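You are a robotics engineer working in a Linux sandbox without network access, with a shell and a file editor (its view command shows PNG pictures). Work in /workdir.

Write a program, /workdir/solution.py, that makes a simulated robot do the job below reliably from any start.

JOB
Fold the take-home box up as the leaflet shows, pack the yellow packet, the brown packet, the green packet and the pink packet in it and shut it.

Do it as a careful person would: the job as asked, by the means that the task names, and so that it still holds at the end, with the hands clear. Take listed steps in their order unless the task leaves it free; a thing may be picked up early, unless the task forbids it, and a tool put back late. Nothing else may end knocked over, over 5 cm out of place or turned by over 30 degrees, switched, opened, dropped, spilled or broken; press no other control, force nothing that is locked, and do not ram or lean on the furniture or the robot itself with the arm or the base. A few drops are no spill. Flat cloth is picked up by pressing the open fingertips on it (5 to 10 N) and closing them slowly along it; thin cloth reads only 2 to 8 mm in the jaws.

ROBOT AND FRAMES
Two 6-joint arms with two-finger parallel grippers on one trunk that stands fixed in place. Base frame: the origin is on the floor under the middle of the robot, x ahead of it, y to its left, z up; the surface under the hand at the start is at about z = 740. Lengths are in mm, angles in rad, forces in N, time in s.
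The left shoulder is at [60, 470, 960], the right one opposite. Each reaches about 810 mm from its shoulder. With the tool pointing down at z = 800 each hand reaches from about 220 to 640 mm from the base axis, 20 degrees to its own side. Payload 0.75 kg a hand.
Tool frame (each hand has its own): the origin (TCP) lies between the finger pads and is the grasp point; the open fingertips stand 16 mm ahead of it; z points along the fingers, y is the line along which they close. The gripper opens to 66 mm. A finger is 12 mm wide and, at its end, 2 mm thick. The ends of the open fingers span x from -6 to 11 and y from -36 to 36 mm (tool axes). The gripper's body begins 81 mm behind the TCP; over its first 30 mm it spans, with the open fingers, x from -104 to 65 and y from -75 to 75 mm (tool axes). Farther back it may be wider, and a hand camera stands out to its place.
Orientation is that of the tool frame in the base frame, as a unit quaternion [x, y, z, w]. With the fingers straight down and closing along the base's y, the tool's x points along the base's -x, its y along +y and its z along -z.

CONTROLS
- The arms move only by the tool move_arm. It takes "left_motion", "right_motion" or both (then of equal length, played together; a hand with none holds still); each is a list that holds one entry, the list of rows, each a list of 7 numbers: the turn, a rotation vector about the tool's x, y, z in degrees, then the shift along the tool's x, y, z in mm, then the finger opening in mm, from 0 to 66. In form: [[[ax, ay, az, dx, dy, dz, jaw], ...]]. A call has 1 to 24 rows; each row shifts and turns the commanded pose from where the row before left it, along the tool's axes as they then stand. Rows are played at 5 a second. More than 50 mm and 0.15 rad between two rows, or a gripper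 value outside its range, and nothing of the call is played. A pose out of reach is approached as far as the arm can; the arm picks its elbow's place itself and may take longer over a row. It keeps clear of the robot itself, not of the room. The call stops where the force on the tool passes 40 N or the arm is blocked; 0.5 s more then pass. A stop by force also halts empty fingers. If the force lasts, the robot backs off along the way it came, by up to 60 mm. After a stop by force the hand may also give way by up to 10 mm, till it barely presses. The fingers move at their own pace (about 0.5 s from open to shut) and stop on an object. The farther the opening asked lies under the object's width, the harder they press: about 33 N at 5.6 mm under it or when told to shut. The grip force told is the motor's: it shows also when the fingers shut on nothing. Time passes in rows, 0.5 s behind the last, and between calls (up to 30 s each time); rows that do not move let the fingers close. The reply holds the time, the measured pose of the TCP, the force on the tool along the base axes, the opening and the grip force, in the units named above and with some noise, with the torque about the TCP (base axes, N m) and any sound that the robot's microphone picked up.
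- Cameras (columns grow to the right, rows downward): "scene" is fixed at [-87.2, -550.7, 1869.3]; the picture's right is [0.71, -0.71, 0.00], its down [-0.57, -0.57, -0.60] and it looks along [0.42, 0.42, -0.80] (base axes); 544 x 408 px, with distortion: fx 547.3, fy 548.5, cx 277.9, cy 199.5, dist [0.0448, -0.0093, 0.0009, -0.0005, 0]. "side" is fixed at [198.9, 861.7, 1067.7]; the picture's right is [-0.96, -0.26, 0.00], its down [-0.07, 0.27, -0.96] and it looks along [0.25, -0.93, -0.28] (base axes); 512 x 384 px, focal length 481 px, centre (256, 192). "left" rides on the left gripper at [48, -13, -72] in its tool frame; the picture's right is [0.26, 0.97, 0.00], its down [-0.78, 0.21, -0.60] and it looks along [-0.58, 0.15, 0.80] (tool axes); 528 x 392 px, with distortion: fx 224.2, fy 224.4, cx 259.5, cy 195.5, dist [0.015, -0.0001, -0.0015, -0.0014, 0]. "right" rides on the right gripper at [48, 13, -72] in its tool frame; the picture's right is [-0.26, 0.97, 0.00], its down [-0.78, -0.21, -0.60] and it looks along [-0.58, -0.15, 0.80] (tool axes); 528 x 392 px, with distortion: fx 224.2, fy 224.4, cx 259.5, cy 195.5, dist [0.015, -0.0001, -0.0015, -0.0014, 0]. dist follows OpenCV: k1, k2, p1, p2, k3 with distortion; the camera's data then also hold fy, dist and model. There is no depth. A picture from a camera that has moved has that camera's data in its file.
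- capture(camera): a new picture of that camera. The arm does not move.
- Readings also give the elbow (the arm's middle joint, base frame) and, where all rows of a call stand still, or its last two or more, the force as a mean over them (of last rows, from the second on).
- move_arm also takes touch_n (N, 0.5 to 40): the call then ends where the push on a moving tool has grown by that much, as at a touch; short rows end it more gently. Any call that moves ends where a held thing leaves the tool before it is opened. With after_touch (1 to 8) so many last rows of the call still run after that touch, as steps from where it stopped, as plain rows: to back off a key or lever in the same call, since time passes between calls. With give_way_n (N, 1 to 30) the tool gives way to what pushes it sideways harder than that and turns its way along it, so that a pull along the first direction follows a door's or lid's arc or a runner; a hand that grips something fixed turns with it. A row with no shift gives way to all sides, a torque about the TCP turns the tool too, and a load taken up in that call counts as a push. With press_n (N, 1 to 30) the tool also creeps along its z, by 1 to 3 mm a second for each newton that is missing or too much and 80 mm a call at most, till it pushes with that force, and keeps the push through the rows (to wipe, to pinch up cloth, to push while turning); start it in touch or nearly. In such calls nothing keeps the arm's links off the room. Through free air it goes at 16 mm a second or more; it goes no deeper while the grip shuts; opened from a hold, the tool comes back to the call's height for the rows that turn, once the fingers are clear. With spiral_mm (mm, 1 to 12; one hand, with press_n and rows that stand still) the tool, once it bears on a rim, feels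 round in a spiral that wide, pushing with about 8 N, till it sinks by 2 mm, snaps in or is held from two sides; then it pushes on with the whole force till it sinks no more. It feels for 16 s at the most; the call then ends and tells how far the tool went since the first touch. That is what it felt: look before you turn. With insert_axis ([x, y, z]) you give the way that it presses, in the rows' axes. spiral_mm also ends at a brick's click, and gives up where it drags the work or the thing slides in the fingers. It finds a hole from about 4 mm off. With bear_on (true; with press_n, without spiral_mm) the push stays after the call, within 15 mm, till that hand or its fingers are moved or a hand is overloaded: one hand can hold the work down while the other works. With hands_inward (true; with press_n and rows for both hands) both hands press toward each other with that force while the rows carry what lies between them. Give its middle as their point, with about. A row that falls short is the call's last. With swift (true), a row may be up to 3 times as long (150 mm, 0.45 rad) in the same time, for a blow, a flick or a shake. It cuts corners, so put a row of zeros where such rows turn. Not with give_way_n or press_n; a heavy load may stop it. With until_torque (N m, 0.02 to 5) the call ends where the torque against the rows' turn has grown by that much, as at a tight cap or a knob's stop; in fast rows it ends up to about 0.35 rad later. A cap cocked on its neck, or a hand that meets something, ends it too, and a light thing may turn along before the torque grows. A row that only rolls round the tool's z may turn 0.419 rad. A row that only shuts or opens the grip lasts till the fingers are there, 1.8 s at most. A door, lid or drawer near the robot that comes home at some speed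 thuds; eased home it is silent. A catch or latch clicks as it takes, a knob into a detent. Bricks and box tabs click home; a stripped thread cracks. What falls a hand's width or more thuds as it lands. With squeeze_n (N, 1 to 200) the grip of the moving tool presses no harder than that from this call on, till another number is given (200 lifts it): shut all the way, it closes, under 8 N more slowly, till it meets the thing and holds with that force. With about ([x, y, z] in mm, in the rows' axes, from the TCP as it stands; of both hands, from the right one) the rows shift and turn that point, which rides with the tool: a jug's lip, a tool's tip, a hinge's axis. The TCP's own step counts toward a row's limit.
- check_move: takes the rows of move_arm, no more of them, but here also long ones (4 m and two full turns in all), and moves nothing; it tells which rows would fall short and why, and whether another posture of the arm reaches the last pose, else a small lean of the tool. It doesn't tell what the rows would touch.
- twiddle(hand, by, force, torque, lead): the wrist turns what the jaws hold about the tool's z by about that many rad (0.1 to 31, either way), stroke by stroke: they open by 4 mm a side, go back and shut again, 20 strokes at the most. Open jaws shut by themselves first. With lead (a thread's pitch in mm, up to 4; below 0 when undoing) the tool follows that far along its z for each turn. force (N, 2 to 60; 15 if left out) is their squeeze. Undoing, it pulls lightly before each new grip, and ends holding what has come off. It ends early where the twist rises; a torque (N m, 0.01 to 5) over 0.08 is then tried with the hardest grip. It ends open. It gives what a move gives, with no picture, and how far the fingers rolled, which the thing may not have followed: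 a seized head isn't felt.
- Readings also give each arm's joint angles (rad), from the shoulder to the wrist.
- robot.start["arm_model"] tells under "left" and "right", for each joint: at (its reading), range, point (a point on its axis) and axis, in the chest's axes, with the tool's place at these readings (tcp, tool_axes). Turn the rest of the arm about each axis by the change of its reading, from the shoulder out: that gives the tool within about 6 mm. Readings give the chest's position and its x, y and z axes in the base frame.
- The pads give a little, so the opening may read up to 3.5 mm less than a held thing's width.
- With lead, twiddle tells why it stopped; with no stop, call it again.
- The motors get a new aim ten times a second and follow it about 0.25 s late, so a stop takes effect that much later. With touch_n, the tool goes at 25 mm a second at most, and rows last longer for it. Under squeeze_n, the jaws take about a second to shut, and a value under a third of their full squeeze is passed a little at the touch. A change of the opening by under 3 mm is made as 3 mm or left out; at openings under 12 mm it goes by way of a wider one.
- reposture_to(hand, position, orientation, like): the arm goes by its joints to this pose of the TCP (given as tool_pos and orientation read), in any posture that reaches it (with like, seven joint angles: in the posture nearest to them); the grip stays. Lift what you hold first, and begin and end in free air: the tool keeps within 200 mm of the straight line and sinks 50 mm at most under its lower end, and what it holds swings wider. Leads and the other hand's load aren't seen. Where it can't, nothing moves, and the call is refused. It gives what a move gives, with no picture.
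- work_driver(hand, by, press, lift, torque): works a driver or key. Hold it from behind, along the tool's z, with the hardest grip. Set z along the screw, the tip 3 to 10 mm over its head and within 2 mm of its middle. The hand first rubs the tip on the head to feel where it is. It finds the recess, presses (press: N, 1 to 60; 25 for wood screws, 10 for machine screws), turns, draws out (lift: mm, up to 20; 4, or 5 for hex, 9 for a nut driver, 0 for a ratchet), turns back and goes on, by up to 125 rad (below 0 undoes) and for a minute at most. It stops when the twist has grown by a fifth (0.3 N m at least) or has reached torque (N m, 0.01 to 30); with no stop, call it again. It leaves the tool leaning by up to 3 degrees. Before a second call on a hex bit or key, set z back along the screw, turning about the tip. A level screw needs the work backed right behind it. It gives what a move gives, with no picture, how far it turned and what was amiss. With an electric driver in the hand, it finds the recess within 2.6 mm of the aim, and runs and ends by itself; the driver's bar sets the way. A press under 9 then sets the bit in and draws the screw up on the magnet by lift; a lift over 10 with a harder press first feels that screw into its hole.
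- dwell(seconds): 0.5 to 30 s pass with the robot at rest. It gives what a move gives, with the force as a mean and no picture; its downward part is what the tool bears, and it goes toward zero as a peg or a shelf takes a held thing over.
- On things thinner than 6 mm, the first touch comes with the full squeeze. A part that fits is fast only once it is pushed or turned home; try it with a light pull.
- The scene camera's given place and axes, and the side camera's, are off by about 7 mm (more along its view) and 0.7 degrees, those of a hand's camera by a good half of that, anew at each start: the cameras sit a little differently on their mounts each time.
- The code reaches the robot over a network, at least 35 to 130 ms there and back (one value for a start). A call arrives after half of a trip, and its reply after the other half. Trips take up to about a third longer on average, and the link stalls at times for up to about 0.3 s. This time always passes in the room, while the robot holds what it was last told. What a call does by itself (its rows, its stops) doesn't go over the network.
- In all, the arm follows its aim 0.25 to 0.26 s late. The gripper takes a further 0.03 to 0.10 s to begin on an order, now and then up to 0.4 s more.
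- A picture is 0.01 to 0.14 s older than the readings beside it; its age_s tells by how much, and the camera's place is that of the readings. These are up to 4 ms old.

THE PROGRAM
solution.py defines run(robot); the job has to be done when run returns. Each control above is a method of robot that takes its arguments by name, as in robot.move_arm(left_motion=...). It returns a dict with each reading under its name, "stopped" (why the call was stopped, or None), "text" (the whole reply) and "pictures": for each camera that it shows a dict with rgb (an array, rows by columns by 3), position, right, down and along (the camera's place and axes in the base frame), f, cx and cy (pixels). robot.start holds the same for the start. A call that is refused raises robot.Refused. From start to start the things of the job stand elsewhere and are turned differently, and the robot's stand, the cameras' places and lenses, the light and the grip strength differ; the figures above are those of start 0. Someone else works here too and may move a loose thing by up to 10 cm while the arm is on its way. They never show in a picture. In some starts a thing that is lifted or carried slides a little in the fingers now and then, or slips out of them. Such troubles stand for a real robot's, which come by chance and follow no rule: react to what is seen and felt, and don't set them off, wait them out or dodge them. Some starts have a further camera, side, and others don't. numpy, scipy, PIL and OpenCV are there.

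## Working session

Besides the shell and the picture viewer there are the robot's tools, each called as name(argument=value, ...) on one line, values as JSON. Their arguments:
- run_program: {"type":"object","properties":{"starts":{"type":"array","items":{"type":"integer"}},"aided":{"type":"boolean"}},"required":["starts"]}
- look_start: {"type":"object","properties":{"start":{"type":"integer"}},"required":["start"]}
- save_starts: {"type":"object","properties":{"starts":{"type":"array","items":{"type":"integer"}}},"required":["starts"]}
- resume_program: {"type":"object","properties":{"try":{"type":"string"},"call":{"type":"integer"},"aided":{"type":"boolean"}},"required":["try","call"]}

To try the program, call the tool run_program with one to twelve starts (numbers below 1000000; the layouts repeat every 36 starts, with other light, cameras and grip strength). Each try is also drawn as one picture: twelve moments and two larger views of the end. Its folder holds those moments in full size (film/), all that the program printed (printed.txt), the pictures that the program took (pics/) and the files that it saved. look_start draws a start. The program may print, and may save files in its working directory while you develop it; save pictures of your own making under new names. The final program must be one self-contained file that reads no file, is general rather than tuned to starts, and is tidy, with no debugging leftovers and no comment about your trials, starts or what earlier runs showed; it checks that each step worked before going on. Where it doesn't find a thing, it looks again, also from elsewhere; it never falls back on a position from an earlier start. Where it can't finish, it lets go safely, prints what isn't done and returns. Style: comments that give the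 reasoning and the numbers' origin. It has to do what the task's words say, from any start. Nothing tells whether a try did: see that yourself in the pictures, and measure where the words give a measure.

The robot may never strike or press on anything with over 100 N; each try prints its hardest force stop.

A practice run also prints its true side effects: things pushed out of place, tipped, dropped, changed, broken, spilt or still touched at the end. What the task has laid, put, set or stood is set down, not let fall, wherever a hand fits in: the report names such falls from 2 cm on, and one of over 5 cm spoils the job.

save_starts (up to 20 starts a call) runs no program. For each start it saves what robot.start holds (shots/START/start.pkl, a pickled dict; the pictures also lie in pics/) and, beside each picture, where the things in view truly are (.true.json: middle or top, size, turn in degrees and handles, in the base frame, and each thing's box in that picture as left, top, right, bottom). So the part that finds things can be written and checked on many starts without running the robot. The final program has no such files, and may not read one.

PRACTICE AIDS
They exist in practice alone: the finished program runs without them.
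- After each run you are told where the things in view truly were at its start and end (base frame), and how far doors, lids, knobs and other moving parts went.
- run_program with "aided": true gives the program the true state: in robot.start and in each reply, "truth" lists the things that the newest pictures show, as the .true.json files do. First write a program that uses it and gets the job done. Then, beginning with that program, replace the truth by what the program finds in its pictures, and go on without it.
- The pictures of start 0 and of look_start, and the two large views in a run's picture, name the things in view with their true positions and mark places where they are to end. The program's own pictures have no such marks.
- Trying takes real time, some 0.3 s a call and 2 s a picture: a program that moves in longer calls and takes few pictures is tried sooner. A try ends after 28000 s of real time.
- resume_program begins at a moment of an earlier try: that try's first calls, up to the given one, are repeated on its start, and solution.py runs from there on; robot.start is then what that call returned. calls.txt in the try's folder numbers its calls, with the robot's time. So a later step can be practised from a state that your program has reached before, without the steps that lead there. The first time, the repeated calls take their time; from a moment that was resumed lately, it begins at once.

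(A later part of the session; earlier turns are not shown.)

run_program(starts=[0,1,2,4,5,6,8,10], aided=true)

```text
start 0: the program ran to its end; ended at 798 s after 475 calls; force stops 0; side effects: none; picture: runs/063_start0/film.png
truly, at the start (base frame, mm): take-home box middle [434.0, 80.0, 741.0], turned -3.0 degrees; packet middle [293.0, -255.0, 752.0], turned -106.0 degrees; take-home box inside top [434.0, 82.0, 743.0], turned -3.0 degrees; packet middle [472.0, -328.0, 752.0], turned 8.0 degrees; packet middle [619.0, -212.0, 752.0], turned -97.0 degrees; packet middle [507.0, -196.0, 752.0], turned -46.0 degrees; take-home box left side middle [321.0, 86.0, 741.0], turned to 0.0 degrees (shut 90.0, open 0.0); take-home box left front ear middle [316.0, -25.0, 741.0], turned to -0.0 degrees (shut 90.0, open 0.0); take-home box front wall middle [429.0, -28.0, 741.0], turned to -0.0 degrees (shut 90.0, open 0.0); take-home box wall top middle [428.0, -53.0, 741.0], turned to -0.0 degrees (shut 90.0, open 0.0); take-home box inner wall middle [427.0, -77.0, 741.0], turned to 0.0 degrees (shut 90.0, open 0.0); take-home box left back ear middle [327.0, 193.0, 741.0], turned to 0.0 degrees (shut 90.0, open 0.0); take-home box back wall middle [439.0, 188.0, 741.0], turned to -0.0 degrees (shut 90.0, open 0.0); take-home box right side middle [547.0, 75.0, 741.0], turned to 0.0 degrees (shut 90.0, open 0.0); take-home box right front ear middle [542.0, -35.0, 741.0], turned to -0.0 degrees (shut 90.0, open 0.0); take-home box right back ear middle [552.0, 182.0, 741.0], turned to 0.0 degrees (shut 90.0, open 0.0)
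truly, at the end (base frame, mm): take-home box middle [389.0, -80.0, 741.0], turned 0.0 degrees; packet middle [451.0, -81.0, 755.0], turned -94.0 degrees; take-home box inside top [389.0, -79.0, 743.0], turned 0.0 degrees; packet middle [410.0, -75.0, 755.0], turned 91.0 degrees; packet middle [372.0, -79.0, 755.0], turned -88.0 degrees; packet middle [331.0, -75.0, 755.0], turned -80.0 degrees; take-home box wall top middle [389.0, -164.0, 785.0], turned to 86.6 degrees (shut 90.0, open 0.0); take-home box front wall middle [389.0, -167.0, 763.0], turned to 89.3 degrees (shut 90.0, open 0.0); take-home box inner wall middle [389.0, -160.0, 764.0], turned to 92.5 degrees (shut 90.0, open 0.0); take-home box right front ear middle [454.0, -163.0, 763.0], turned to 89.6 degrees (shut 90.0, open 0.0); take-home box lid flap middle [389.0, -155.0, 761.0], turned to 84.4 degrees (shut 90.0, open 0.0); take-home box left front ear middle [325.0, -164.0, 763.0], turned to 89.5 degrees (shut 90.0, open 0.0); take-home box lid middle [389.0, -73.0, 781.0], turned to 95.1 degrees (shut 90.0, open 0.0); take-home box right side middle [480.0, -80.0, 763.0], turned to 90.6 degrees (shut 90.0, open 0.0); take-home box right lid wing middle [475.0, -75.0, 765.0], turned to 91.6 degrees (shut 90.0, open 0.0); take-home box left side middle [297.0, -81.0, 763.0], turned to 89.9 degrees (shut 90.0, open 0.0)
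truly, parts that move: take-home box left side turns from 90 (shut) to 0 (open) degrees: 0 at the start, 0 to 158.3 on the way, 89.9 at the end; take-home box left front ear turns from 90 (shut) to 0 (open) degrees: -0 at the start, -70.6 to 149.5 on the way, 89.5 at the end; take-home box front wall turns from 90 (shut) to 0 (open) degrees: -0 at the start, -0 to 90.4 on the way, 89.3 at the end; take-home box wall top turns from 90 (shut) to 0 (open) degrees: -0 at the start, -0 to 98 on the way, 86.6 at the end; take-home box inner wall turns from 90 (shut) to 0 (open) degrees: 0 at the start, 0 to 111.1 on the way, 92.5 at the end; take-home box left back ear turns from 90 (shut) to 0 (open) degrees: 0 at the start, -70.5 to 149.4 on the way, 89.3 at the end; take-home box back wall turns from 90 (shut) to 0 (open) degrees: -0 at the start, -1.1 to 90.6 on the way, 87.2 at the end; take-home box right side turns from 90 (shut) to 0 (open) degrees: 0 at the start, 0 to 160.8 on the way, 90.6 at the end
The box is folded, packed and shut.
calls 475 t798 steps 31 last: None | T[389 -80 0] ns=90 nfe=90 nbe=89 fs=91 ffe=90 fbe=89 fw=89 wt=87 iw=92 bw=87 l=95 nwg=89 fwg=92 fl=84

start 1: the program ran to its end; ended at 154 s after 110 calls; force stops 0; side effects: none; picture: runs/063_start1/film.png
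truly, at the start (base frame, mm): take-home box middle [487.0, 174.0, 742.0], turned 22.0 degrees; packet middle [403.0, -132.0, 752.0], turned 56.0 degrees; take-home box inside top [487.0, 176.0, 743.0], turned 22.0 degrees; packet middle [477.0, -256.0, 752.0], turned 7.0 degrees; packet middle [603.0, -50.0, 752.0], turned -9.0 degrees; packet middle [642.0, -233.0, 752.0], turned -43.0 degrees; take-home box left side middle [382.0, 132.0, 742.0], turned to -0.0 degrees (shut 90.0, open 0.0); take-home box left back ear middle [343.0, 233.0, 742.0], turned to 0.0 degrees (shut 90.0, open 0.0); take-home box back wall middle [447.0, 275.0, 742.0], turned to -0.1 degrees (shut 90.0, open 0.0); take-home box left front ear middle [423.0, 30.0, 742.0], turned to -0.0 degrees (shut 90.0, open 0.0); take-home box left lid wing middle [312.0, 335.0, 741.0], turned to 0.0 degrees (shut 90.0, open 0.0); take-home box front wall middle [527.0, 73.0, 742.0], turned to -0.0 degrees (shut 90.0, open 0.0); take-home box lid middle [409.0, 371.0, 741.0], turned to 0.1 degrees (shut 90.0, open 0.0); take-home box wall top middle [536.0, 50.0, 742.0], turned to 0.0 degrees (shut 90.0, open 0.0); take-home box right side middle [592.0, 216.0, 742.0], turned to -0.0 degrees (shut 90.0, open 0.0); take-home box right back ear middle [552.0, 316.0, 742.0], turned to 0.0 degrees (shut 90.0, open 0.0)
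truly, at the end (base frame, mm): take-home box middle [386.0, -1.0, 741.0], turned 7.0 degrees; packet middle [556.0, -154.0, 752.0], turned -135.0 degrees; take-home box inside top [385.0, 0.0, 743.0], turned 7.0 degrees; packet middle [477.0, -256.0, 752.0], turned 7.0 degrees; packet middle [585.0, -302.0, 752.0], turned 1.0 degrees; packet middle [642.0, -233.0, 752.0], turned -43.0 degrees; take-home box back wall middle [372.0, 106.0, 741.0], turned to -0.0 degrees (shut 90.0, open 0.0); take-home box left back ear middle [260.0, 91.0, 742.0], turned to 1.2 degrees (shut 90.0, open 0.0); take-home box right back ear middle [484.0, 119.0, 742.0], turned to 0.9 degrees (shut 90.0, open 0.0); take-home box left side middle [273.0, -16.0, 742.0], turned to 0.7 degrees (shut 90.0, open 0.0); take-home box right side middle [498.0, 13.0, 742.0], turned to 0.4 degrees (shut 90.0, open 0.0); take-home box lid middle [359.0, 208.0, 741.0], turned to 0.0 degrees (shut 90.0, open 0.0); take-home box left lid wing middle [256.0, 198.0, 742.0], turned to 0.5 degrees (shut 90.0, open 0.0); take-home box right lid wing middle [461.0, 224.0, 742.0], turned to 0.1 degrees (shut 90.0, open 0.0); take-home box front wall middle [399.0, -109.0, 742.0], turned to 0.0 degrees (shut 90.0, open 0.0); take-home box wall top middle [402.0, -134.0, 742.0], turned to 0.0 degrees (shut 90.0, open 0.0)
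truly, parts that move: take-home box left side turns from 90 (shut) to 0 (open) degrees: -0 at the start, -0 to 0.7 on the way, 0.7 at the end; take-home box left back ear turns from 90 (shut) to 0 (open) degrees: 0 at the start, 0 to 1.4 on the way, 1.2 at the end; take-home box back wall turns from 90 (shut) to 0 (open) degrees: -0.1 at the start, -0.1 to 0.1 on the way, -0 at the end; take-home box left front ear turns from 90 (shut) to 0 (open) degrees: -0 at the start, -0 to -0 on the way, -0 at the end; take-home box left lid wing turns from 90 (shut) to 0 (open) degrees: 0 at the start, 0 to 0.5 on the way, 0.5 at the end; take-home box front wall turns from 90 (shut) to 0 (open) degrees: -0 at the start, -0 to -0 on the way, 0 at the end; take-home box lid turns from 90 (shut) to 0 (open) degrees: 0.1 at the start, -0.1 to 0.1 on the way, 0 at the end; take-home box wall top turns from 90 (shut) to 0 (open) degrees: 0 at the start, 0 to 0 on the way, 0 at the end
too many
STOPPED by hook
calls 110 t154 steps 9 last: slide the box into reach | T[386 -1 7] nbe=1

start 2: the program ran to its end; ended at 277 s after 188 calls; force stops 0; side effects: take home box is still touched; picture: runs/063_start2/film.png
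truly, at the start (base frame, mm): take-home box middle [465.0, 201.0, 741.0], turned 9.0 degrees; packet middle [291.0, -172.0, 752.0], turned -93.0 degrees; take-home box inside top [465.0, 203.0, 743.0], turned 9.0 degrees; packet middle [395.0, -141.0, 752.0], turned 58.0 degrees; packet middle [484.0, -114.0, 752.0], turned -85.0 degrees; packet middle [620.0, -207.0, 752.0], turned -23.0 degrees; take-home box left side middle [353.0, 185.0, 741.0], turned to 0.0 degrees (shut 90.0, open 0.0); take-home box left front ear middle [370.0, 75.0, 741.0], turned to -0.0 degrees (shut 90.0, open 0.0); take-home box left back ear middle [338.0, 291.0, 741.0], turned to 0.0 degrees (shut 90.0, open 0.0); take-home box front wall middle [481.0, 94.0, 741.0], turned to -0.0 degrees (shut 90.0, open 0.0); take-home box back wall middle [449.0, 308.0, 741.0], turned to -0.0 degrees (shut 90.0, open 0.0); take-home box wall top middle [485.0, 70.0, 741.0], turned to -0.0 degrees (shut 90.0, open 0.0); take-home box inner wall middle [489.0, 46.0, 741.0], turned to 0.0 degrees (shut 90.0, open 0.0); take-home box right side middle [577.0, 218.0, 741.0], turned to 0.0 degrees (shut 90.0, open 0.0); take-home box left lid wing middle [331.0, 398.0, 741.0], turned to 0.0 degrees (shut 90.0, open 0.0); take-home box right front ear middle [593.0, 109.0, 741.0], turned to -0.0 degrees (shut 90.0, open 0.0)
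truly, at the end (base frame, mm): take-home box middle [375.0, 2.0, 741.0], turned 1.0 degrees; packet middle [403.0, -241.0, 752.0], turned -179.0 degrees; take-home box inside top [375.0, 4.0, 743.0], turned 1.0 degrees; packet middle [567.0, -257.0, 752.0], turned 0.0 degrees; packet middle [497.0, -168.0, 752.0], turned -149.0 degrees; packet middle [620.0, -207.0, 752.0], turned -23.0 degrees; take-home box right side middle [466.0, 4.0, 763.0], turned to 93.5 degrees (shut 90.0, open 0.0); take-home box front wall middle [377.0, -106.0, 741.0], turned to 0.0 degrees (shut 90.0, open 0.0); take-home box left side middle [262.0, 1.0, 742.0], turned to 0.2 degrees (shut 90.0, open 0.0); take-home box wall top middle [377.0, -131.0, 742.0], turned to 0.0 degrees (shut 90.0, open 0.0); take-home box back wall middle [374.0, 111.0, 742.0], turned to 0.1 degrees (shut 90.0, open 0.0); take-home box right front ear middle [485.0, -99.0, 764.0], turned to -42.1 degrees (shut 90.0, open 0.0); take-home box inner wall middle [378.0, -155.0, 742.0], turned to -0.0 degrees (shut 90.0, open 0.0); take-home box left front ear middle [264.0, -110.0, 742.0], turned to 0.0 degrees (shut 90.0, open 0.0); take-home box right back ear middle [481.0, 105.0, 764.0], turned to -42.2 degrees (shut 90.0, open 0.0); take-home box left back ear middle [261.0, 108.0, 742.0], turned to 0.3 degrees (shut 90.0, open 0.0)
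truly, parts that move: take-home box left side turns from 90 (shut) to 0 (open) degrees: 0 at the start, 0 to 0.3 on the way, 0.2 at the end; take-home box left front ear turns from 90 (shut) to 0 (open) degrees: -0 at the start, -0 to -0 on the way, 0 at the end; take-home box left back ear turns from 90 (shut) to 0 (open) degrees: 0 at the start, 0 to 0.3 on the way, 0.3 at the end; take-home box front wall turns from 90 (shut) to 0 (open) degrees: -0 at the start, -0 to -0 on the way, 0 at the end; take-home box back wall turns from 90 (shut) to 0 (open) degrees: -0 at the start, -0 to 0.2 on the way, 0.1 at the end; take-home box wall top turns from 90 (shut) to 0 (open) degrees: -0 at the start, -0 to -0 on the way, 0 at the end; take-home box inner wall turns from 90 (shut) to 0 (open) degrees: 0 at the start, 0 to 0 on the way, -0 at the end; take-home box right side turns from 90 (shut) to 0 (open) degrees: 0 at the start, 0 to 161.3 on the way, 93.5 at the end
too many
STOPPED by hook
calls 188 t277 steps 15 last: fold the near side up | T[375 2 1] fs=94 ffe=-42 fbe=-42

start 4: the program ran to its end; ended at 116 s after 92 calls; force stops 0; side effects: none; picture: runs/063_start4/film.png
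truly, at the start (base frame, mm): take-home box middle [410.0, 18.0, 741.0], turned -13.0 degrees; packet middle [335.0, -197.0, 752.0], turned -43.0 degrees; take-home box inside top [411.0, 20.0, 743.0], turned -13.0 degrees; packet middle [651.0, -268.0, 752.0], turned 81.0 degrees; packet middle [486.0, -258.0, 752.0], turned 91.0 degrees; packet middle [561.0, -261.0, 752.0], turned -85.0 degrees; take-home box left side middle [300.0, 43.0, 741.0], turned to 0.0 degrees (shut 90.0, open 0.0); take-home box inner wall middle [375.0, -136.0, 741.0], turned to 0.0 degrees (shut 90.0, open 0.0); take-home box left back ear middle [324.0, 148.0, 741.0], turned to 0.0 degrees (shut 90.0, open 0.0); take-home box back wall middle [434.0, 123.0, 741.0], turned to -0.0 degrees (shut 90.0, open 0.0); take-home box wall top middle [381.0, -112.0, 741.0], turned to -0.0 degrees (shut 90.0, open 0.0); take-home box left front ear middle [276.0, -65.0, 741.0], turned to -0.0 degrees (shut 90.0, open 0.0); take-home box front wall middle [386.0, -88.0, 741.0], turned to -0.0 degrees (shut 90.0, open 0.0); take-home box right front ear middle [496.0, -115.0, 741.0], turned to -0.0 degrees (shut 90.0, open 0.0); take-home box right side middle [521.0, -7.0, 741.0], turned to 0.0 degrees (shut 90.0, open 0.0); take-home box right back ear middle [544.0, 98.0, 741.0], turned to 0.0 degrees (shut 90.0, open 0.0)
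truly, at the end (base frame, mm): take-home box middle [369.0, -2.0, 741.0], turned -11.0 degrees; packet middle [325.0, -230.0, 752.0], turned -14.0 degrees; take-home box inside top [370.0, 0.0, 743.0], turned -11.0 degrees; packet middle [651.0, -268.0, 752.0], turned 81.0 degrees; packet middle [486.0, -258.0, 752.0], turned 91.0 degrees; packet middle [561.0, -261.0, 752.0], turned -85.0 degrees; take-home box back wall middle [390.0, 104.0, 742.0], turned to 0.0 degrees (shut 90.0, open 0.0); take-home box left back ear middle [279.0, 126.0, 742.0], turned to 0.2 degrees (shut 90.0, open 0.0); take-home box right back ear middle [501.0, 82.0, 742.0], turned to 0.3 degrees (shut 90.0, open 0.0); take-home box left side middle [258.0, 20.0, 742.0], turned to 0.2 degrees (shut 90.0, open 0.0); take-home box lid middle [410.0, 205.0, 742.0], turned to -0.0 degrees (shut 90.0, open 0.0); take-home box right side middle [480.0, -24.0, 742.0], turned to 0.3 degrees (shut 90.0, open 0.0); take-home box left lid wing middle [309.0, 228.0, 742.0], turned to 0.0 degrees (shut 90.0, open 0.0); take-home box right lid wing middle [512.0, 188.0, 742.0], turned to 0.0 degrees (shut 90.0, open 0.0); take-home box front wall middle [348.0, -108.0, 742.0], turned to 0.1 degrees (shut 90.0, open 0.0); take-home box wall top middle [344.0, -132.0, 742.0], turned to -0.0 degrees (shut 90.0, open 0.0)
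truly, parts that move: take-home box left side turns from 90 (shut) to 0 (open) degrees: 0 at the start, 0 to 0.2 on the way, 0.2 at the end; take-home box inner wall turns from 90 (shut) to 0 (open) degrees: 0 at the start, 0 to 0 on the way, 0 at the end; take-home box left back ear turns from 90 (shut) to 0 (open) degrees: 0 at the start, 0 to 0.2 on the way, 0.2 at the end; take-home box back wall turns from 90 (shut) to 0 (open) degrees: -0 at the start, -0 to 0.1 on the way, 0 at the end; take-home box wall top turns from 90 (shut) to 0 (open) degrees: -0 at the start, -0 to -0 on the way, -0 at the end; take-home box left front ear turns from 90 (shut) to 0 (open) degrees: -0 at the start, -0 to -0 on the way, -0 at the end; take-home box front wall turns from 90 (shut) to 0 (open) degrees: -0 at the start, -0 to 0.2 on the way, 0.1 at the end; take-home box right front ear turns from 90 (shut) to 0 (open) degrees: -0 at the start, -0 to -0 on the way, -0 at the end
too many
STOPPED by hook
calls 92 t115 steps 8 last: slide the box into reach | T[369 -2 -11]

start 5: the program ran to its end; ended at 112 s after 91 calls; force stops 0; side effects: none; picture: runs/063_start5/film.png
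truly, at the start (base frame, mm): take-home box middle [420.0, 38.0, 741.0], turned -19.0 degrees; packet middle [328.0, -280.0, 752.0], turned -86.0 degrees; take-home box inside top [420.0, 40.0, 743.0], turned -19.0 degrees; packet middle [406.0, -271.0, 752.0], turned -73.0 degrees; packet middle [555.0, -318.0, 752.0], turned 161.0 degrees; packet middle [651.0, -178.0, 752.0], turned 158.0 degrees; take-home box left side middle [313.0, 75.0, 741.0], turned to 0.0 degrees (shut 90.0, open 0.0); take-home box left front ear middle [277.0, -29.0, 741.0], turned to -0.0 degrees (shut 90.0, open 0.0); take-home box front wall middle [385.0, -64.0, 741.0], turned to -0.0 degrees (shut 90.0, open 0.0); take-home box left back ear middle [348.0, 177.0, 741.0], turned to 0.0 degrees (shut 90.0, open 0.0); take-home box wall top middle [376.0, -88.0, 741.0], turned to -0.0 degrees (shut 90.0, open 0.0); take-home box back wall middle [455.0, 141.0, 741.0], turned to -0.0 degrees (shut 90.0, open 0.0); take-home box inner wall middle [369.0, -111.0, 741.0], turned to 0.0 degrees (shut 90.0, open 0.0); take-home box right side middle [527.0, 1.0, 741.0], turned to 0.0 degrees (shut 90.0, open 0.0); take-home box right front ear middle [491.0, -103.0, 741.0], turned to -0.0 degrees (shut 90.0, open 0.0); take-home box right back ear middle [561.0, 103.0, 741.0], turned to 0.0 degrees (shut 90.0, open 0.0)
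truly, at the end (base frame, mm): take-home box middle [366.0, 2.0, 741.0], turned -16.0 degrees; packet middle [328.0, -280.0, 752.0], turned -86.0 degrees; take-home box inside top [366.0, 4.0, 743.0], turned -16.0 degrees; packet middle [411.0, -280.0, 752.0], turned -105.0 degrees; packet middle [555.0, -318.0, 752.0], turned 161.0 degrees; packet middle [651.0, -178.0, 752.0], turned 158.0 degrees; take-home box back wall middle [396.0, 106.0, 741.0], turned to 0.0 degrees (shut 90.0, open 0.0); take-home box left back ear middle [287.0, 136.0, 742.0], turned to 0.3 degrees (shut 90.0, open 0.0); take-home box right back ear middle [504.0, 75.0, 742.0], turned to 0.2 degrees (shut 90.0, open 0.0); take-home box left side middle [257.0, 33.0, 742.0], turned to 0.3 degrees (shut 90.0, open 0.0); take-home box lid middle [424.0, 205.0, 741.0], turned to -0.0 degrees (shut 90.0, open 0.0); take-home box right side middle [475.0, -29.0, 742.0], turned to 0.3 degrees (shut 90.0, open 0.0); take-home box left lid wing middle [325.0, 236.0, 742.0], turned to 0.1 degrees (shut 90.0, open 0.0); take-home box right lid wing middle [524.0, 180.0, 742.0], turned to 0.0 degrees (shut 90.0, open 0.0); take-home box front wall middle [337.0, -102.0, 742.0], turned to 0.3 degrees (shut 90.0, open 0.0); take-home box wall top middle [330.0, -126.0, 742.0], turned to -0.0 degrees (shut 90.0, open 0.0)
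truly, parts that move: take-home box left side turns from 90 (shut) to 0 (open) degrees: 0 at the start, 0 to 0.3 on the way, 0.3 at the end; take-home box left front ear turns from 90 (shut) to 0 (open) degrees: -0 at the start, -0 to -0 on the way, -0 at the end; take-home box front wall turns from 90 (shut) to 0 (open) degrees: -0 at the start, -0 to 0.4 on the way, 0.3 at the end; take-home box left back ear turns from 90 (shut) to 0 (open) degrees: 0 at the start, 0 to 0.3 on the way, 0.3 at the end; take-home box wall top turns from 90 (shut) to 0 (open) degrees: -0 at the start, -0 to -0 on the way, -0 at the end; take-home box back wall turns from 90 (shut) to 0 (open) degrees: -0 at the start, -0 to 0.1 on the way, 0 at the end; take-home box inner wall turns from 90 (shut) to 0 (open) degrees: 0 at the start, 0 to 0 on the way, 0 at the end; take-home box right side turns from 90 (shut) to 0 (open) degrees: 0 at the start, 0 to 0.3 on the way, 0.3 at the end
too many
STOPPED by hook
calls 91 t111 steps 8 last: slide the box into reach | T[366 2 -16]

start 6: the program ran to its end; ended at 935 s after 591 calls; force stops 1, the hardest at 40 N; side effects: none; picture: runs/063_start6/film.png
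truly, at the start (base frame, mm): take-home box middle [509.0, 229.0, 742.0], turned 21.0 degrees; packet middle [388.0, -196.0, 752.0], turned -103.0 degrees; take-home box inside top [508.0, 231.0, 743.0], turned 21.0 degrees; packet middle [523.0, -49.0, 752.0], turned 44.0 degrees; packet middle [661.0, -213.0, 752.0], turned 104.0 degrees; packet middle [515.0, -179.0, 752.0], turned -34.0 degrees; take-home box left side middle [403.0, 190.0, 742.0], turned to -0.0 degrees (shut 90.0, open 0.0); take-home box left front ear middle [441.0, 87.0, 742.0], turned to -0.0 degrees (shut 90.0, open 0.0); take-home box left back ear middle [365.0, 291.0, 742.0], turned to 0.0 degrees (shut 90.0, open 0.0); take-home box front wall middle [547.0, 128.0, 742.0], turned to -0.0 degrees (shut 90.0, open 0.0); take-home box wall top middle [555.0, 105.0, 742.0], turned to 0.0 degrees (shut 90.0, open 0.0); take-home box inner wall middle [564.0, 82.0, 742.0], turned to 0.0 degrees (shut 90.0, open 0.0); take-home box left lid wing middle [337.0, 394.0, 741.0], turned to 0.0 degrees (shut 90.0, open 0.0); take-home box back wall middle [471.0, 331.0, 742.0], turned to -0.1 degrees (shut 90.0, open 0.0)
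truly, at the end (base frame, mm): take-home box middle [385.0, -78.0, 741.0], turned 0.0 degrees; packet middle [443.0, -76.0, 755.0], turned -90.0 degrees; take-home box inside top [385.0, -76.0, 743.0], turned 0.0 degrees; packet middle [405.0, -75.0, 755.0], turned -90.0 degrees; packet middle [371.0, -78.0, 755.0], turned 88.0 degrees; packet middle [328.0, -79.0, 755.0], turned -90.0 degrees; take-home box wall top middle [386.0, -161.0, 785.0], turned to 82.0 degrees (shut 90.0, open 0.0); take-home box front wall middle [386.0, -164.0, 763.0], turned to 89.4 degrees (shut 90.0, open 0.0); take-home box inner wall middle [386.0, -157.0, 764.0], turned to 96.9 degrees (shut 90.0, open 0.0); take-home box right front ear middle [450.0, -160.0, 763.0], turned to 89.6 degrees (shut 90.0, open 0.0); take-home box lid flap middle [386.0, -153.0, 761.0], turned to 84.5 degrees (shut 90.0, open 0.0); take-home box left front ear middle [321.0, -161.0, 763.0], turned to 89.5 degrees (shut 90.0, open 0.0); take-home box lid middle [385.0, -70.0, 781.0], turned to 95.1 degrees (shut 90.0, open 0.0); take-home box right side middle [477.0, -77.0, 763.0], turned to 90.0 degrees (shut 90.0, open 0.0); take-home box right lid wing middle [471.0, -72.0, 765.0], turned to 93.1 degrees (shut 90.0, open 0.0); take-home box left side middle [294.0, -78.0, 763.0], turned to 89.6 degrees (shut 90.0, open 0.0)
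truly, parts that move: take-home box left side turns from 90 (shut) to 0 (open) degrees: -0 at the start, -0 to 159.9 on the way, 89.6 at the end; take-home box left front ear turns from 90 (shut) to 0 (open) degrees: -0 at the start, -75.7 to 150.3 on the way, 89.5 at the end; take-home box left back ear turns from 90 (shut) to 0 (open) degrees: 0 at the start, -75.7 to 150.9 on the way, 89.3 at the end; take-home box front wall turns from 90 (shut) to 0 (open) degrees: -0 at the start, -0 to 90.6 on the way, 89.4 at the end; take-home box wall top turns from 90 (shut) to 0 (open) degrees: 0 at the start, 0 to 97.8 on the way, 82 at the end; take-home box inner wall turns from 90 (shut) to 0 (open) degrees: 0 at the start, 0 to 109.6 on the way, 96.9 at the end; take-home box left lid wing turns from 90 (shut) to 0 (open) degrees: 0 at the start, 0 to 164.4 on the way, 92.7 at the end; take-home box back wall turns from 90 (shut) to 0 (open) degrees: -0.1 at the start, -0.8 to 90.6 on the way, 87.2 at the end
Trouble when trying to fold the near wing up: stopped in row 3 (left hand): the force on the tool passed its limit at 40 N (the readings are from after the stop); the commanded pose is now the measured one
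Trouble when trying to pack the pink packet: stopped in row 1 (right hand): the held thing left the tool; the commanded pose is now the measured one
The box is folded, packed and shut.
calls 591 t935 steps 37 last: None | T[385 -78 0] ns=90 nfe=90 nbe=89 fs=90 ffe=90 fbe=89 fw=89 wt=82 iw=97 bw=87 l=95 nwg=93 fwg=93 fl=84

start 8: the program ran to its end; ended at 809 s after 498 calls; force stops 0; side effects: none; picture: runs/063_start8/film.png
truly, at the start (base frame, mm): take-home box middle [418.0, 69.0, 742.0], turned 12.0 degrees; packet middle [299.0, -254.0, 752.0], turned -105.0 degrees; take-home box inside top [418.0, 70.0, 743.0], turned 12.0 degrees; packet middle [386.0, -222.0, 752.0], turned -79.0 degrees; packet middle [566.0, -208.0, 752.0], turned -90.0 degrees; packet middle [484.0, -195.0, 752.0], turned -105.0 degrees; take-home box left side middle [308.0, 45.0, 742.0], turned to -0.0 degrees (shut 90.0, open 0.0); take-home box left front ear middle [331.0, -63.0, 742.0], turned to -0.0 degrees (shut 90.0, open 0.0); take-home box front wall middle [441.0, -37.0, 742.0], turned to -0.0 degrees (shut 90.0, open 0.0); take-home box wall top middle [447.0, -61.0, 742.0], turned to 0.0 degrees (shut 90.0, open 0.0); take-home box inner wall middle [452.0, -85.0, 742.0], turned to 0.0 degrees (shut 90.0, open 0.0); take-home box left back ear middle [285.0, 150.0, 742.0], turned to 0.0 degrees (shut 90.0, open 0.0); take-home box back wall middle [396.0, 175.0, 742.0], turned to -0.1 degrees (shut 90.0, open 0.0); take-home box right side middle [529.0, 93.0, 742.0], turned to -0.0 degrees (shut 90.0, open 0.0); take-home box right front ear middle [552.0, -15.0, 742.0], turned to -0.0 degrees (shut 90.0, open 0.0); take-home box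 right back ear middle [506.0, 198.0, 742.0], turned to 0.0 degrees (shut 90.0, open 0.0)
truly, at the end (base frame, mm): take-home box middle [372.0, -75.0, 741.0], turned -3.0 degrees; packet middle [428.0, -72.0, 755.0], turned -93.0 degrees; take-home box inside top [372.0, -74.0, 743.0], turned -3.0 degrees; packet middle [391.0, -77.0, 755.0], turned -92.0 degrees; packet middle [355.0, -72.0, 755.0], turned -92.0 degrees; packet middle [315.0, -70.0, 755.0], turned -92.0 degrees; take-home box wall top middle [368.0, -159.0, 785.0], turned to 87.9 degrees (shut 90.0, open 0.0); take-home box right front ear middle [432.0, -162.0, 763.0], turned to 89.5 degrees (shut 90.0, open 0.0); take-home box front wall middle [368.0, -162.0, 763.0], turned to 89.4 degrees (shut 90.0, open 0.0); take-home box inner wall middle [368.0, -155.0, 764.0], turned to 92.2 degrees (shut 90.0, open 0.0); take-home box lid flap middle [368.0, -151.0, 761.0], turned to 83.4 degrees (shut 90.0, open 0.0); take-home box left front ear middle [303.0, -156.0, 763.0], turned to 89.5 degrees (shut 90.0, open 0.0); take-home box lid middle [372.0, -68.0, 781.0], turned to 94.9 degrees (shut 90.0, open 0.0); take-home box right side middle [463.0, -80.0, 763.0], turned to 90.0 degrees (shut 90.0, open 0.0); take-home box right lid wing middle [458.0, -75.0, 765.0], turned to 92.6 degrees (shut 90.0, open 0.0); take-home box left side middle [280.0, -71.0, 763.0], turned to 89.9 degrees (shut 90.0, open 0.0)
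truly, parts that move: take-home box left side turns from 90 (shut) to 0 (open) degrees: -0 at the start, -0 to 159.5 on the way, 89.9 at the end; take-home box left front ear turns from 90 (shut) to 0 (open) degrees: -0 at the start, -74.6 to 150.6 on the way, 89.5 at the end; take-home box front wall turns from 90 (shut) to 0 (open) degrees: -0 at the start, -0.1 to 90.6 on the way, 89.4 at the end; take-home box wall top turns from 90 (shut) to 0 (open) degrees: 0 at the start, 0 to 98 on the way, 87.9 at the end; take-home box inner wall turns from 90 (shut) to 0 (open) degrees: 0 at the start, 0 to 110.3 on the way, 92.2 at the end; take-home box left back ear turns from 90 (shut) to 0 (open) degrees: 0 at the start, -74.5 to 150.7 on the way, 89.3 at the end; take-home box back wall turns from 90 (shut) to 0 (open) degrees: -0.1 at the start, -0.5 to 90.6 on the way, 87.2 at the end; take-home box right side turns from 90 (shut) to 0 (open) degrees: -0 at the start, -0 to 160.5 on the way, 90 at the end
The box is folded, packed and shut.
calls 498 t809 steps 32 last: None | T[372 -75 -3] ns=90 nfe=90 nbe=89 fs=90 ffe=90 fbe=89 fw=89 wt=88 iw=92 bw=87 l=95 nwg=88 fwg=93 fl=83

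start 10: the program ran to its end; ended at 256 s after 173 calls; force stops 0; side effects: take home box is still touched; picture: runs/063_start10/film.png
truly, at the start (base frame, mm): take-home box middle [476.0, 150.0, 741.0], turned 2.0 degrees; packet middle [381.0, -138.0, 752.0], turned -49.0 degrees; take-home box inside top [476.0, 152.0, 743.0], turned 2.0 degrees; packet middle [709.0, -204.0, 752.0], turned -95.0 degrees; packet middle [573.0, -124.0, 752.0], turned -12.0 degrees; packet middle [599.0, -241.0, 752.0], turned 79.0 degrees; take-home box left side middle [363.0, 146.0, 741.0], turned to 0.0 degrees (shut 90.0, open 0.0); take-home box left front ear middle [368.0, 35.0, 741.0], turned to -0.0 degrees (shut 90.0, open 0.0); take-home box front wall middle [480.0, 42.0, 741.0], turned to -0.0 degrees (shut 90.0, open 0.0); take-home box wall top middle [481.0, 17.0, 741.0], turned to -0.0 degrees (shut 90.0, open 0.0); take-home box left back ear middle [359.0, 253.0, 741.0], turned to 0.0 degrees (shut 90.0, open 0.0); take-home box inner wall middle [482.0, -7.0, 741.0], turned to 0.0 degrees (shut 90.0, open 0.0); take-home box back wall middle [471.0, 259.0, 741.0], turned to -0.0 degrees (shut 90.0, open 0.0); take-home box right side middle [589.0, 155.0, 741.0], turned to 0.0 degrees (shut 90.0, open 0.0); take-home box right front ear middle [593.0, 45.0, 741.0], turned to -0.0 degrees (shut 90.0, open 0.0); take-home box left lid wing middle [363.0, 360.0, 741.0], turned to 0.0 degrees (shut 90.0, open 0.0)
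truly, at the end (base frame, mm): take-home box middle [373.0, 2.0, 741.0], turned 1.0 degrees; packet middle [396.0, -230.0, 752.0], turned 1.0 degrees; take-home box inside top [373.0, 3.0, 743.0], turned 1.0 degrees; packet middle [709.0, -204.0, 752.0], turned -95.0 degrees; packet middle [566.0, -138.0, 752.0], turned 59.0 degrees; packet middle [599.0, -241.0, 752.0], turned 79.0 degrees; take-home box right side middle [464.0, 3.0, 763.0], turned to 92.1 degrees (shut 90.0, open 0.0); take-home box front wall middle [375.0, -107.0, 742.0], turned to 0.1 degrees (shut 90.0, open 0.0); take-home box wall top middle [376.0, -132.0, 742.0], turned to -0.0 degrees (shut 90.0, open 0.0); take-home box left side middle [260.0, -1.0, 742.0], turned to 1.0 degrees (shut 90.0, open 0.0); take-home box back wall middle [371.0, 110.0, 741.0], turned to 0.1 degrees (shut 90.0, open 0.0); take-home box right front ear middle [484.0, -100.0, 764.0], turned to -40.8 degrees (shut 90.0, open 0.0); take-home box inner wall middle [376.0, -156.0, 742.0], turned to -0.0 degrees (shut 90.0, open 0.0); take-home box left front ear middle [263.0, -111.0, 742.0], turned to -0.0 degrees (shut 90.0, open 0.0); take-home box right back ear middle [478.0, 105.0, 763.0], turned to -40.9 degrees (shut 90.0, open 0.0); take-home box left back ear middle [259.0, 107.0, 742.0], turned to 1.0 degrees (shut 90.0, open 0.0)
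truly, parts that move: take-home box left side turns from 90 (shut) to 0 (open) degrees: 0 at the start, 0 to 1.3 on the way, 1 at the end; take-home box left front ear turns from 90 (shut) to 0 (open) degrees: -0 at the start, -0 to -0 on the way, -0 at the end; take-home box front wall turns from 90 (shut) to 0 (open) degrees: -0 at the start, -0 to 0.2 on the way, 0.1 at the end; take-home box wall top turns from 90 (shut) to 0 (open) degrees: -0 at the start, -0 to -0 on the way, -0 at the end; take-home box left back ear turns from 90 (shut) to 0 (open) degrees: 0 at the start, 0 to 1.4 on the way, 1 at the end; take-home box inner wall turns from 90 (shut) to 0 (open) degrees: 0 at the start, 0 to 0 on the way, -0 at the end; take-home box back wall turns from 90 (shut) to 0 (open) degrees: -0 at the start, -0 to 0.2 on the way, 0.1 at the end; take-home box right side turns from 90 (shut) to 0 (open) degrees: 0 at the start, 0 to 160.7 on the way, 92.1 at the end
too many
STOPPED by hook
calls 173 t256 steps 14 last: fold the near side up | T[373 2 0] ns=1 nbe=1 fs=92 ffe=-41 fbe=-41
```

```bash
cd /workdir; python3 lg.py 063_start5 40 91 | grep -v PACKET | cut -c1-170; python3 lg.py 063_start4 | cut -c1-170 | tail -18;  python3 lg.py 063_start1 | cut -c1-170 | tail -18
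```

```text
40 t64 drag:1548 L[7 74 138]d[2 -1 -2]F[0 0 -2]w66   
  LOOK 43 q=0.85 [373.7 10.4 -16.8] err[-1.3 0.4 0.2] 
STEP call 43 t64 slide the box into reach 
44 t67 drag:1536 L[1 75 119]d[1 0 -1]F[5 -4 -1]w66   
  LOOK 47 q=0.86 [374.2 10.7 -16.9] err[-0.8 0.7 0.2] 
48 t69 hold:1097 L[6 76 96]d[1 1 2]F[1 -1 2]w66   
49 t70 hold:1098 L[3 76 17]d[-1 1 1]F[1 0 2]w66   
50 t72 hold:1099 L[3 75 3]d[-1 0 -1]F[5 -4 17]w66   
51 t74 drag:1547 L[4 77 3]d[-1 2 -1]F[3 8 15]w65 T[366 3 -16]  
52 t76 drag:1548 L[5 75 137]d[1 0 -3]F[1 0 -3]w66   
  LOOK 55 q=0.86 [365.2 3.6 -15.9] err[-0.8 0.6 0.0] 
STEP call 55 t76 slide the box into reach 
56 t79 drag:1536 L[0 74 118]d[0 -1 -2]F[4 -4 -2]w66   
  LOOK 59 q=0.87 [365.6 3.6 -15.9] err[-0.4 0.6 0.1] 
60 t81 hold:1097 L[3 76 95]d[-1 1 0]F[-2 1 0]w66   
61 t82 hold:1098 L[5 74 17]d[0 -1 1]F[1 -1 2]w66   
62 t84 hold:1099 L[4 76 3]d[-1 1 -1]F[4 -1 16]w66   
63 t86 drag:1547 L[4 78 3]d[-1 3 -1]F[0 7 15]w65   
64 t88 drag:1548 L[7 76 138]d[2 1 -2]F[0 1 -3]w66   
  LOOK 67 q=0.86 [365.1 3.6 -15.8] err[-0.9 0.6 -0.0] 
STEP call 67 t88 slide the box into reach 
68 t90 drag:1536 L[1 75 119]d[1 0 -1]F[4 -4 0]w66   
  LOOK 71 q=0.87 [365.3 3.7 -15.8] err[-0.7 0.7 0.0] 
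72 t92 hold:1097 L[6 75 96]d[2 0 1]F[1 -1 1]w66   
73 t94 hold:1098 L[3 74 16]d[-1 -1 0]F[1 1 2]w66   
74 t95 hold:1099 L[4 76 4]d[-1 1 -1]F[5 -3 15]w66   
75 t98 drag:1547 L[4 79 4]d[-1 4 -1]F[-1 8 15]w65 T[365 3 -16]  
76 t100 drag:1548 L[3 76 140]d[-2 1 0]F[0 -1 -3]w66 T[366 3 -16]  
  LOOK 79 q=0.86 [364.6 3.0 -15.7] err[-1.4 0.0 0.2] 
STEP call 79 t100 slide the box into reach 
80 t102 drag:1536 L[-2 75 119]d[-2 0 -1]F[5 -4 -1]w66   
  LOOK 83 q=0.86 [365.2 3.2 -15.7] err[-0.8 0.2 0.2] 
84 t104 hold:1097 L[6 76 96]d[1 1 2]F[0 0 2]w66   
85 t105 hold:1098 L[5 75 17]d[0 0 1]F[1 -1 1]w66   
86 t107 hold:1099 L[3 76 3]d[-2 1 -1]F[2 0 18]w66   
87 t110 drag:1547 L[4 78 4]d[-1 3 -1]F[-2 8 17]w65   
88 t111 drag:1548 L[4 76 137]d[0 1 -3]F[0 0 -2]w66 T[366 2 -16]  
  LOOK 91 q=0.86 [365.2 2.4 -15.8] err[-0.8 0.4 0.0] 
STEP call 91 t111 slide the box into reach 
>> too many
>> STOPPED by hook
>> calls 91 t111 steps 8 last: slide the box into reach | T[366 2 -16]
  LOOK 36 q=0.80 [409.6 22.6 -12.3] err[-0.4 4.6 0.3] 
  LOOK 44 q=0.80 [374.3 6.7 -10.8] err[0.3 4.7 0.6] 
STEP call 44 t69 slide the box into reach 
  LOOK 48 q=0.79 [374.4 6.7 -10.7] err[0.4 4.7 0.6] 
  LOOK 56 q=0.81 [371.6 3.1 -10.8] err[0.6 5.1 0.7] 
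STEP call 56 t80 slide the box into reach 
  LOOK 60 q=0.79 [371.4 2.8 -10.7] err[0.4 4.8 0.8] 
  LOOK 68 q=0.81 [369.4 3.5 -10.6] err[0.4 4.5 0.7] 
STEP call 68 t92 slide the box into reach 
  LOOK 72 q=0.79 [369.4 3.3 -10.5] err[0.4 4.3 0.8] 
  LOOK 80 q=0.79 [369.5 3.0 -10.6] err[0.5 5.0 0.4] 
STEP call 80 t104 slide the box into reach 
  LOOK 84 q=0.79 [369.4 2.7 -10.5] err[0.4 4.7 0.5] 
  LOOK 92 q=0.81 [369.2 2.6 -10.6] err[0.2 4.6 0.6] 
STEP call 92 t115 slide the box into reach 
>> too many
>> STOPPED by hook
>> calls 92 t115 steps 8 last: slide the box into reach | T[369 -2 -11]
  LOOK 53 q=0.85 [489.8 180.9 22.2] err[2.8 6.9 0.5] 
  LOOK 62 q=0.84 [417.0 26.1 9.2] err[5.0 5.1 0.6] 
STEP call 62 t107 slide the box into reach 
  LOOK 66 q=0.79 [416.6 25.0 9.1] err[4.6 4.0 0.4] 
  LOOK 74 q=0.76 [393.8 2.1 8.4] err[4.8 3.1 0.4] 
STEP call 74 t120 slide the box into reach 
  LOOK 78 q=0.77 [393.6 2.1 8.5] err[4.6 3.1 0.5] 
  LOOK 86 q=0.77 [390.9 1.7 8.0] err[4.9 2.7 0.4] 
STEP call 86 t131 slide the box into reach 
  LOOK 90 q=0.77 [391.0 1.8 8.0] err[5.0 2.8 0.5] 
  LOOK 98 q=0.77 [390.6 1.6 7.8] err[4.6 3.6 0.5] 
STEP call 98 t142 slide the box into reach 
  LOOK 102 q=0.77 [390.5 1.4 7.8] err[4.5 3.4 0.6] 
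  LOOK 110 q=0.77 [390.6 1.6 7.6] err[4.6 2.6 0.4] 
STEP call 110 t154 slide the box into reach 
>> too many
>> STOPPED by hook
>> calls 110 t154 steps 9 last: slide the box into reach | T[386 -1 7] nbe=1
```

```bash
cd /workdir && python3 lg.py 063_start2 | grep -E "SURVEY|STEP" | cut -c1-150; python3 lg.py 063_start2 128 160 | grep -v PACKET | cut -c1-170; python3 lg.py 063_start10 | grep -E "SURVEY|STEP"| cut -c1-150;  python3 lg.py 063_start10 112 135 | grep -v PACKET | cut -c1-170
```

```text
STEP call 0 t0 find the things 
  SURVEY [467.9 195.3 8.0] [2.9 -5.7 -0.5] table [257 -282] leaflet [612 84 -7] {'yellow': '[291 -175 86]', 'brown': '[395 -145 58]', 'green': '[484 -
STEP call 14 t18 move the yellow packet aside 
STEP call 29 t46 move the brown packet aside 
STEP call 44 t68 move the green packet aside 
STEP call 59 t90 slide the box into reach 
STEP call 74 t114 slide the box into reach 
STEP call 86 t125 calibrate the arms 
STEP call 96 t134 fold the far side up 
STEP call 114 t162 fold the far side up 
STEP call 128 t184 fold the near side up 
STEP call 140 t202 fold the near side up 
STEP call 152 t221 fold the near side up 
STEP call 164 t240 fold the near side up 
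STEP call 176 t258 fold the near side up 
STEP call 188 t277 fold the near side up 
  LOOK 128 q=0.82 [380.3 -0.8 0.3] err[2.3 -3.8 -0.3] fs=94 ffe=-38(-42) fbe=-38(-42)
STEP call 128 t184 fold the near side up 
129 t187 prise:1594 L[-108 11 72]d[2 1 -4]F[0 2 1]w66 T[379 3 1]  
     !! 130 None ["left hand out of reach, approached as far as the arm can: row 3 (row 3: the arm would meet the robot's body; sh
130 t188 prise:1595 L[-111 7 25]d[0 -4 9]F[0 -1 2]w66   
     !! 131 None ["left hand out of reach, approached as far as the arm can: row 2 (row 2: the arm would meet the robot's body; sh
131 t189 prise:1596 L[-112 8 18]d[-1 -2 12]F[0 0 2]w66   
132 t191 prise:1605 L[-93 13 21]d[9 3 11]F[-2 3 0]w66   
133 t192 prise:1606 L[-76 15 25]d[26 4 15]F[-1 2 1]w66 R[2 -2 4]d[-3 -2 -2]F[10 0 21]w0 T[378 3 1]  
134 t196 prise:1611 L[-66 12 58]d[28 2 20]F[-1 1 -3]w66   
135 t198 prise:1620    
136 t199 prise:1621 L[-106 3 66]d[6 -7 20]F[2 -5 -3]w66 R[2 -3 4]d[-4 -3 -2]F[2 4 19]w0   
137 t200 watch:1322 L[-109 5 95]d[4 -6 20]F[1 2 -2]w66   
138 t202 watch:1323 L[4 86 137]d[4 -6 23]F[5 -3 -1]w66   
  LOOK 140 q=0.80 [379.6 -1.3 0.4] err[1.6 -4.3 -0.2] 
STEP call 140 t202 fold the near side up 
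141 t206 prise:1594 L[-115 14 77]d[-4 3 1]F[-1 4 1]w66   
     !! 142 None ["left hand out of reach, approached as far as the arm can: row 3 (row 3: the arm would meet the robot's body; sh
142 t207 prise:1595 L[-111 13 25]d[0 3 9]F[0 -1 2]w66   
     !! 143 None ["left hand out of reach, approached as far as the arm can: row 2 (row 2: the arm would meet the robot's body; sh
143 t208 prise:1596 L[-112 15 17]d[-1 5 12]F[-1 3 2]w66   
144 t210 prise:1605 L[-90 11 27]d[13 1 18]F[-3 3 1]w66   
145 t211 prise:1606 L[-74 16 29]d[29 5 19]F[-2 3 1]w66 R[2 -2 4]d[-4 -2 -2]F[9 3 21]w0   
146 t215 prise:1611 L[-66 13 61]d[28 3 23]F[-2 1 -3]w66 T[377 3 1]  
147 t216 prise:1620    
148 t217 prise:1621 L[-106 2 70]d[6 -8 25]F[2 -5 -1]w66 R[1 -3 3]d[-5 -3 -3]F[0 2 18]w0   
149 t219 watch:1322 L[-109 4 97]d[4 -6 22]F[0 0 -2]w66   
150 t221 watch:1323 L[7 87 138]d[7 -5 25]F[4 -3 -1]w66   
  LOOK 152 q=0.80 [378.7 -1.6 0.4] err[1.7 -4.6 -0.2] 
STEP call 152 t221 fold the near side up 
153 t225 prise:1594 L[-114 15 78]d[-3 6 3]F[-2 5 0]w66   
     !! 154 None ["left hand out of reach, approached as far as the arm can: row 3 (row 3: the arm would meet the robot's body; sh
154 t226 prise:1595 L[-111 14 28]d[-1 5 12]F[0 -2 2]w66   
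     !! 155 None ["left hand out of reach, approached as far as the arm can: row 1 (row 1: the arm would meet the robot's body; sh
155 t227 prise:1596    
156 t228 prise:1605 L[-94 14 33]d[8 5 23]F[-3 4 0]w66   
157 t229 prise:1606 L[-78 18 34]d[24 8 25]F[-2 3 2]w66 R[2 -2 4]d[-5 -3 -2]F[8 2 22]w0   
158 t233 prise:1611 L[-70 16 64]d[24 6 27]F[-1 1 -3]w66   
159 t235 prise:1620  T[376 3 1]  
160 t236 prise:1621 L[-111 8 74]d[1 -2 28]F[3 -5 -3]w66 R[2 -2 4]d[-5 -3 -2]F[-1 1 21]w0   
STEP call 0 t0 find the things 
  SURVEY [476.0 150.1 2.6] [-0.0 0.1 0.3] table [303 -326] leaflet [695 160 -7] {'yellow': '[383 -137 131]', 'brown': '[710 -202 85]', 'green': '[573 
STEP call 14 t18 move the yellow packet aside 
STEP call 29 t47 move the green packet aside 
STEP call 45 t74 slide the box into reach 
STEP call 60 t96 slide the box into reach 
STEP call 72 t107 calibrate the arms 
STEP call 82 t116 fold the far side up 
STEP call 100 t144 fold the far side up 
STEP call 113 t164 fold the near side up 
STEP call 125 t183 fold the near side up 
STEP call 137 t201 fold the near side up 
STEP call 149 t219 fold the near side up 
STEP call 161 t238 fold the near side up 
STEP call 173 t256 fold the near side up 
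  LOOK 113 q=0.80 [378.4 2.2 1.2] err[1.4 1.2 0.3] fs=91 ffe=-38(-41) fbe=-39
STEP call 113 t164 fold the near side up 
114 t168 prise:1594 L[-111 10 75]d[0 1 -1]F[-2 4 1]w66   
115 t169 prise:1595 L[-110 9 18]d[0 0 2]F[0 0 2]w66   
     !! 116 None ["left hand out of reach, approached as far as the arm can: row 1 (row 1: the arm would meet the robot's body; sh
116 t170 prise:1596    
117 t171 prise:1605 L[-90 9 24]d[12 1 14]F[-3 4 1]w66   
118 t172 prise:1606 L[-74 13 26]d[29 4 16]F[-2 3 1]w66 R[3 -3 4]d[-3 -2 -2]F[7 0 22]w0 T[376 1 1]  
119 t176 prise:1611 L[-66 12 59]d[27 3 21]F[-1 1 -2]w66 T[375 1 1]  
120 t178 prise:1620    
121 t179 prise:1621 L[-109 5 66]d[4 -4 20]F[2 -5 -3]w66 R[3 -3 4]d[-3 -3 -2]F[0 -2 24]w0   
122 t180 watch:1322 L[-110 6 94]d[3 -3 19]F[-1 1 -2]w66   
123 t183 watch:1323 L[5 88 134]d[5 -4 20]F[5 -4 -1]w66   
  LOOK 125 q=0.82 [376.6 2.3 1.2] err[1.6 1.3 0.3] 
STEP call 125 t183 fold the near side up 
126 t186 prise:1594 L[-113 10 79]d[-2 1 3]F[0 3 1]w66   
     !! 127 None ["left hand out of reach, approached as far as the arm can: row 3 (row 3: the arm would meet the robot's body; sh
127 t188 prise:1595 L[-111 11 30]d[0 2 15]F[0 -1 2]w66   
     !! 128 None ["left hand out of reach, approached as far as the arm can: row 1 (row 1: the arm would meet the robot's body; sh
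128 t188 prise:1596    
129 t190 prise:1605 L[-92 12 36]d[10 3 26]F[-2 4 0]w66   
130 t191 prise:1606 L[-76 15 39]d[27 6 29]F[-1 3 0]w66 R[3 -3 4]d[-4 -2 -2]F[10 -1 24]w0   
131 t195 prise:1611 L[-68 13 68]d[25 4 30]F[0 1 -3]w66   
132 t196 prise:1620    
133 t198 prise:1621 L[-110 4 78]d[2 -5 32]F[1 -5 -2]w66 R[4 -3 4]d[-4 -2 -2]F[-1 -1 20]w0   
134 t199 watch:1322 L[-111 5 105]d[1 -4 30]F[0 1 -3]w66   
135 t201 watch:1323 L[3 90 143]d[3 -3 29]F[4 -4 -1]w66   
```

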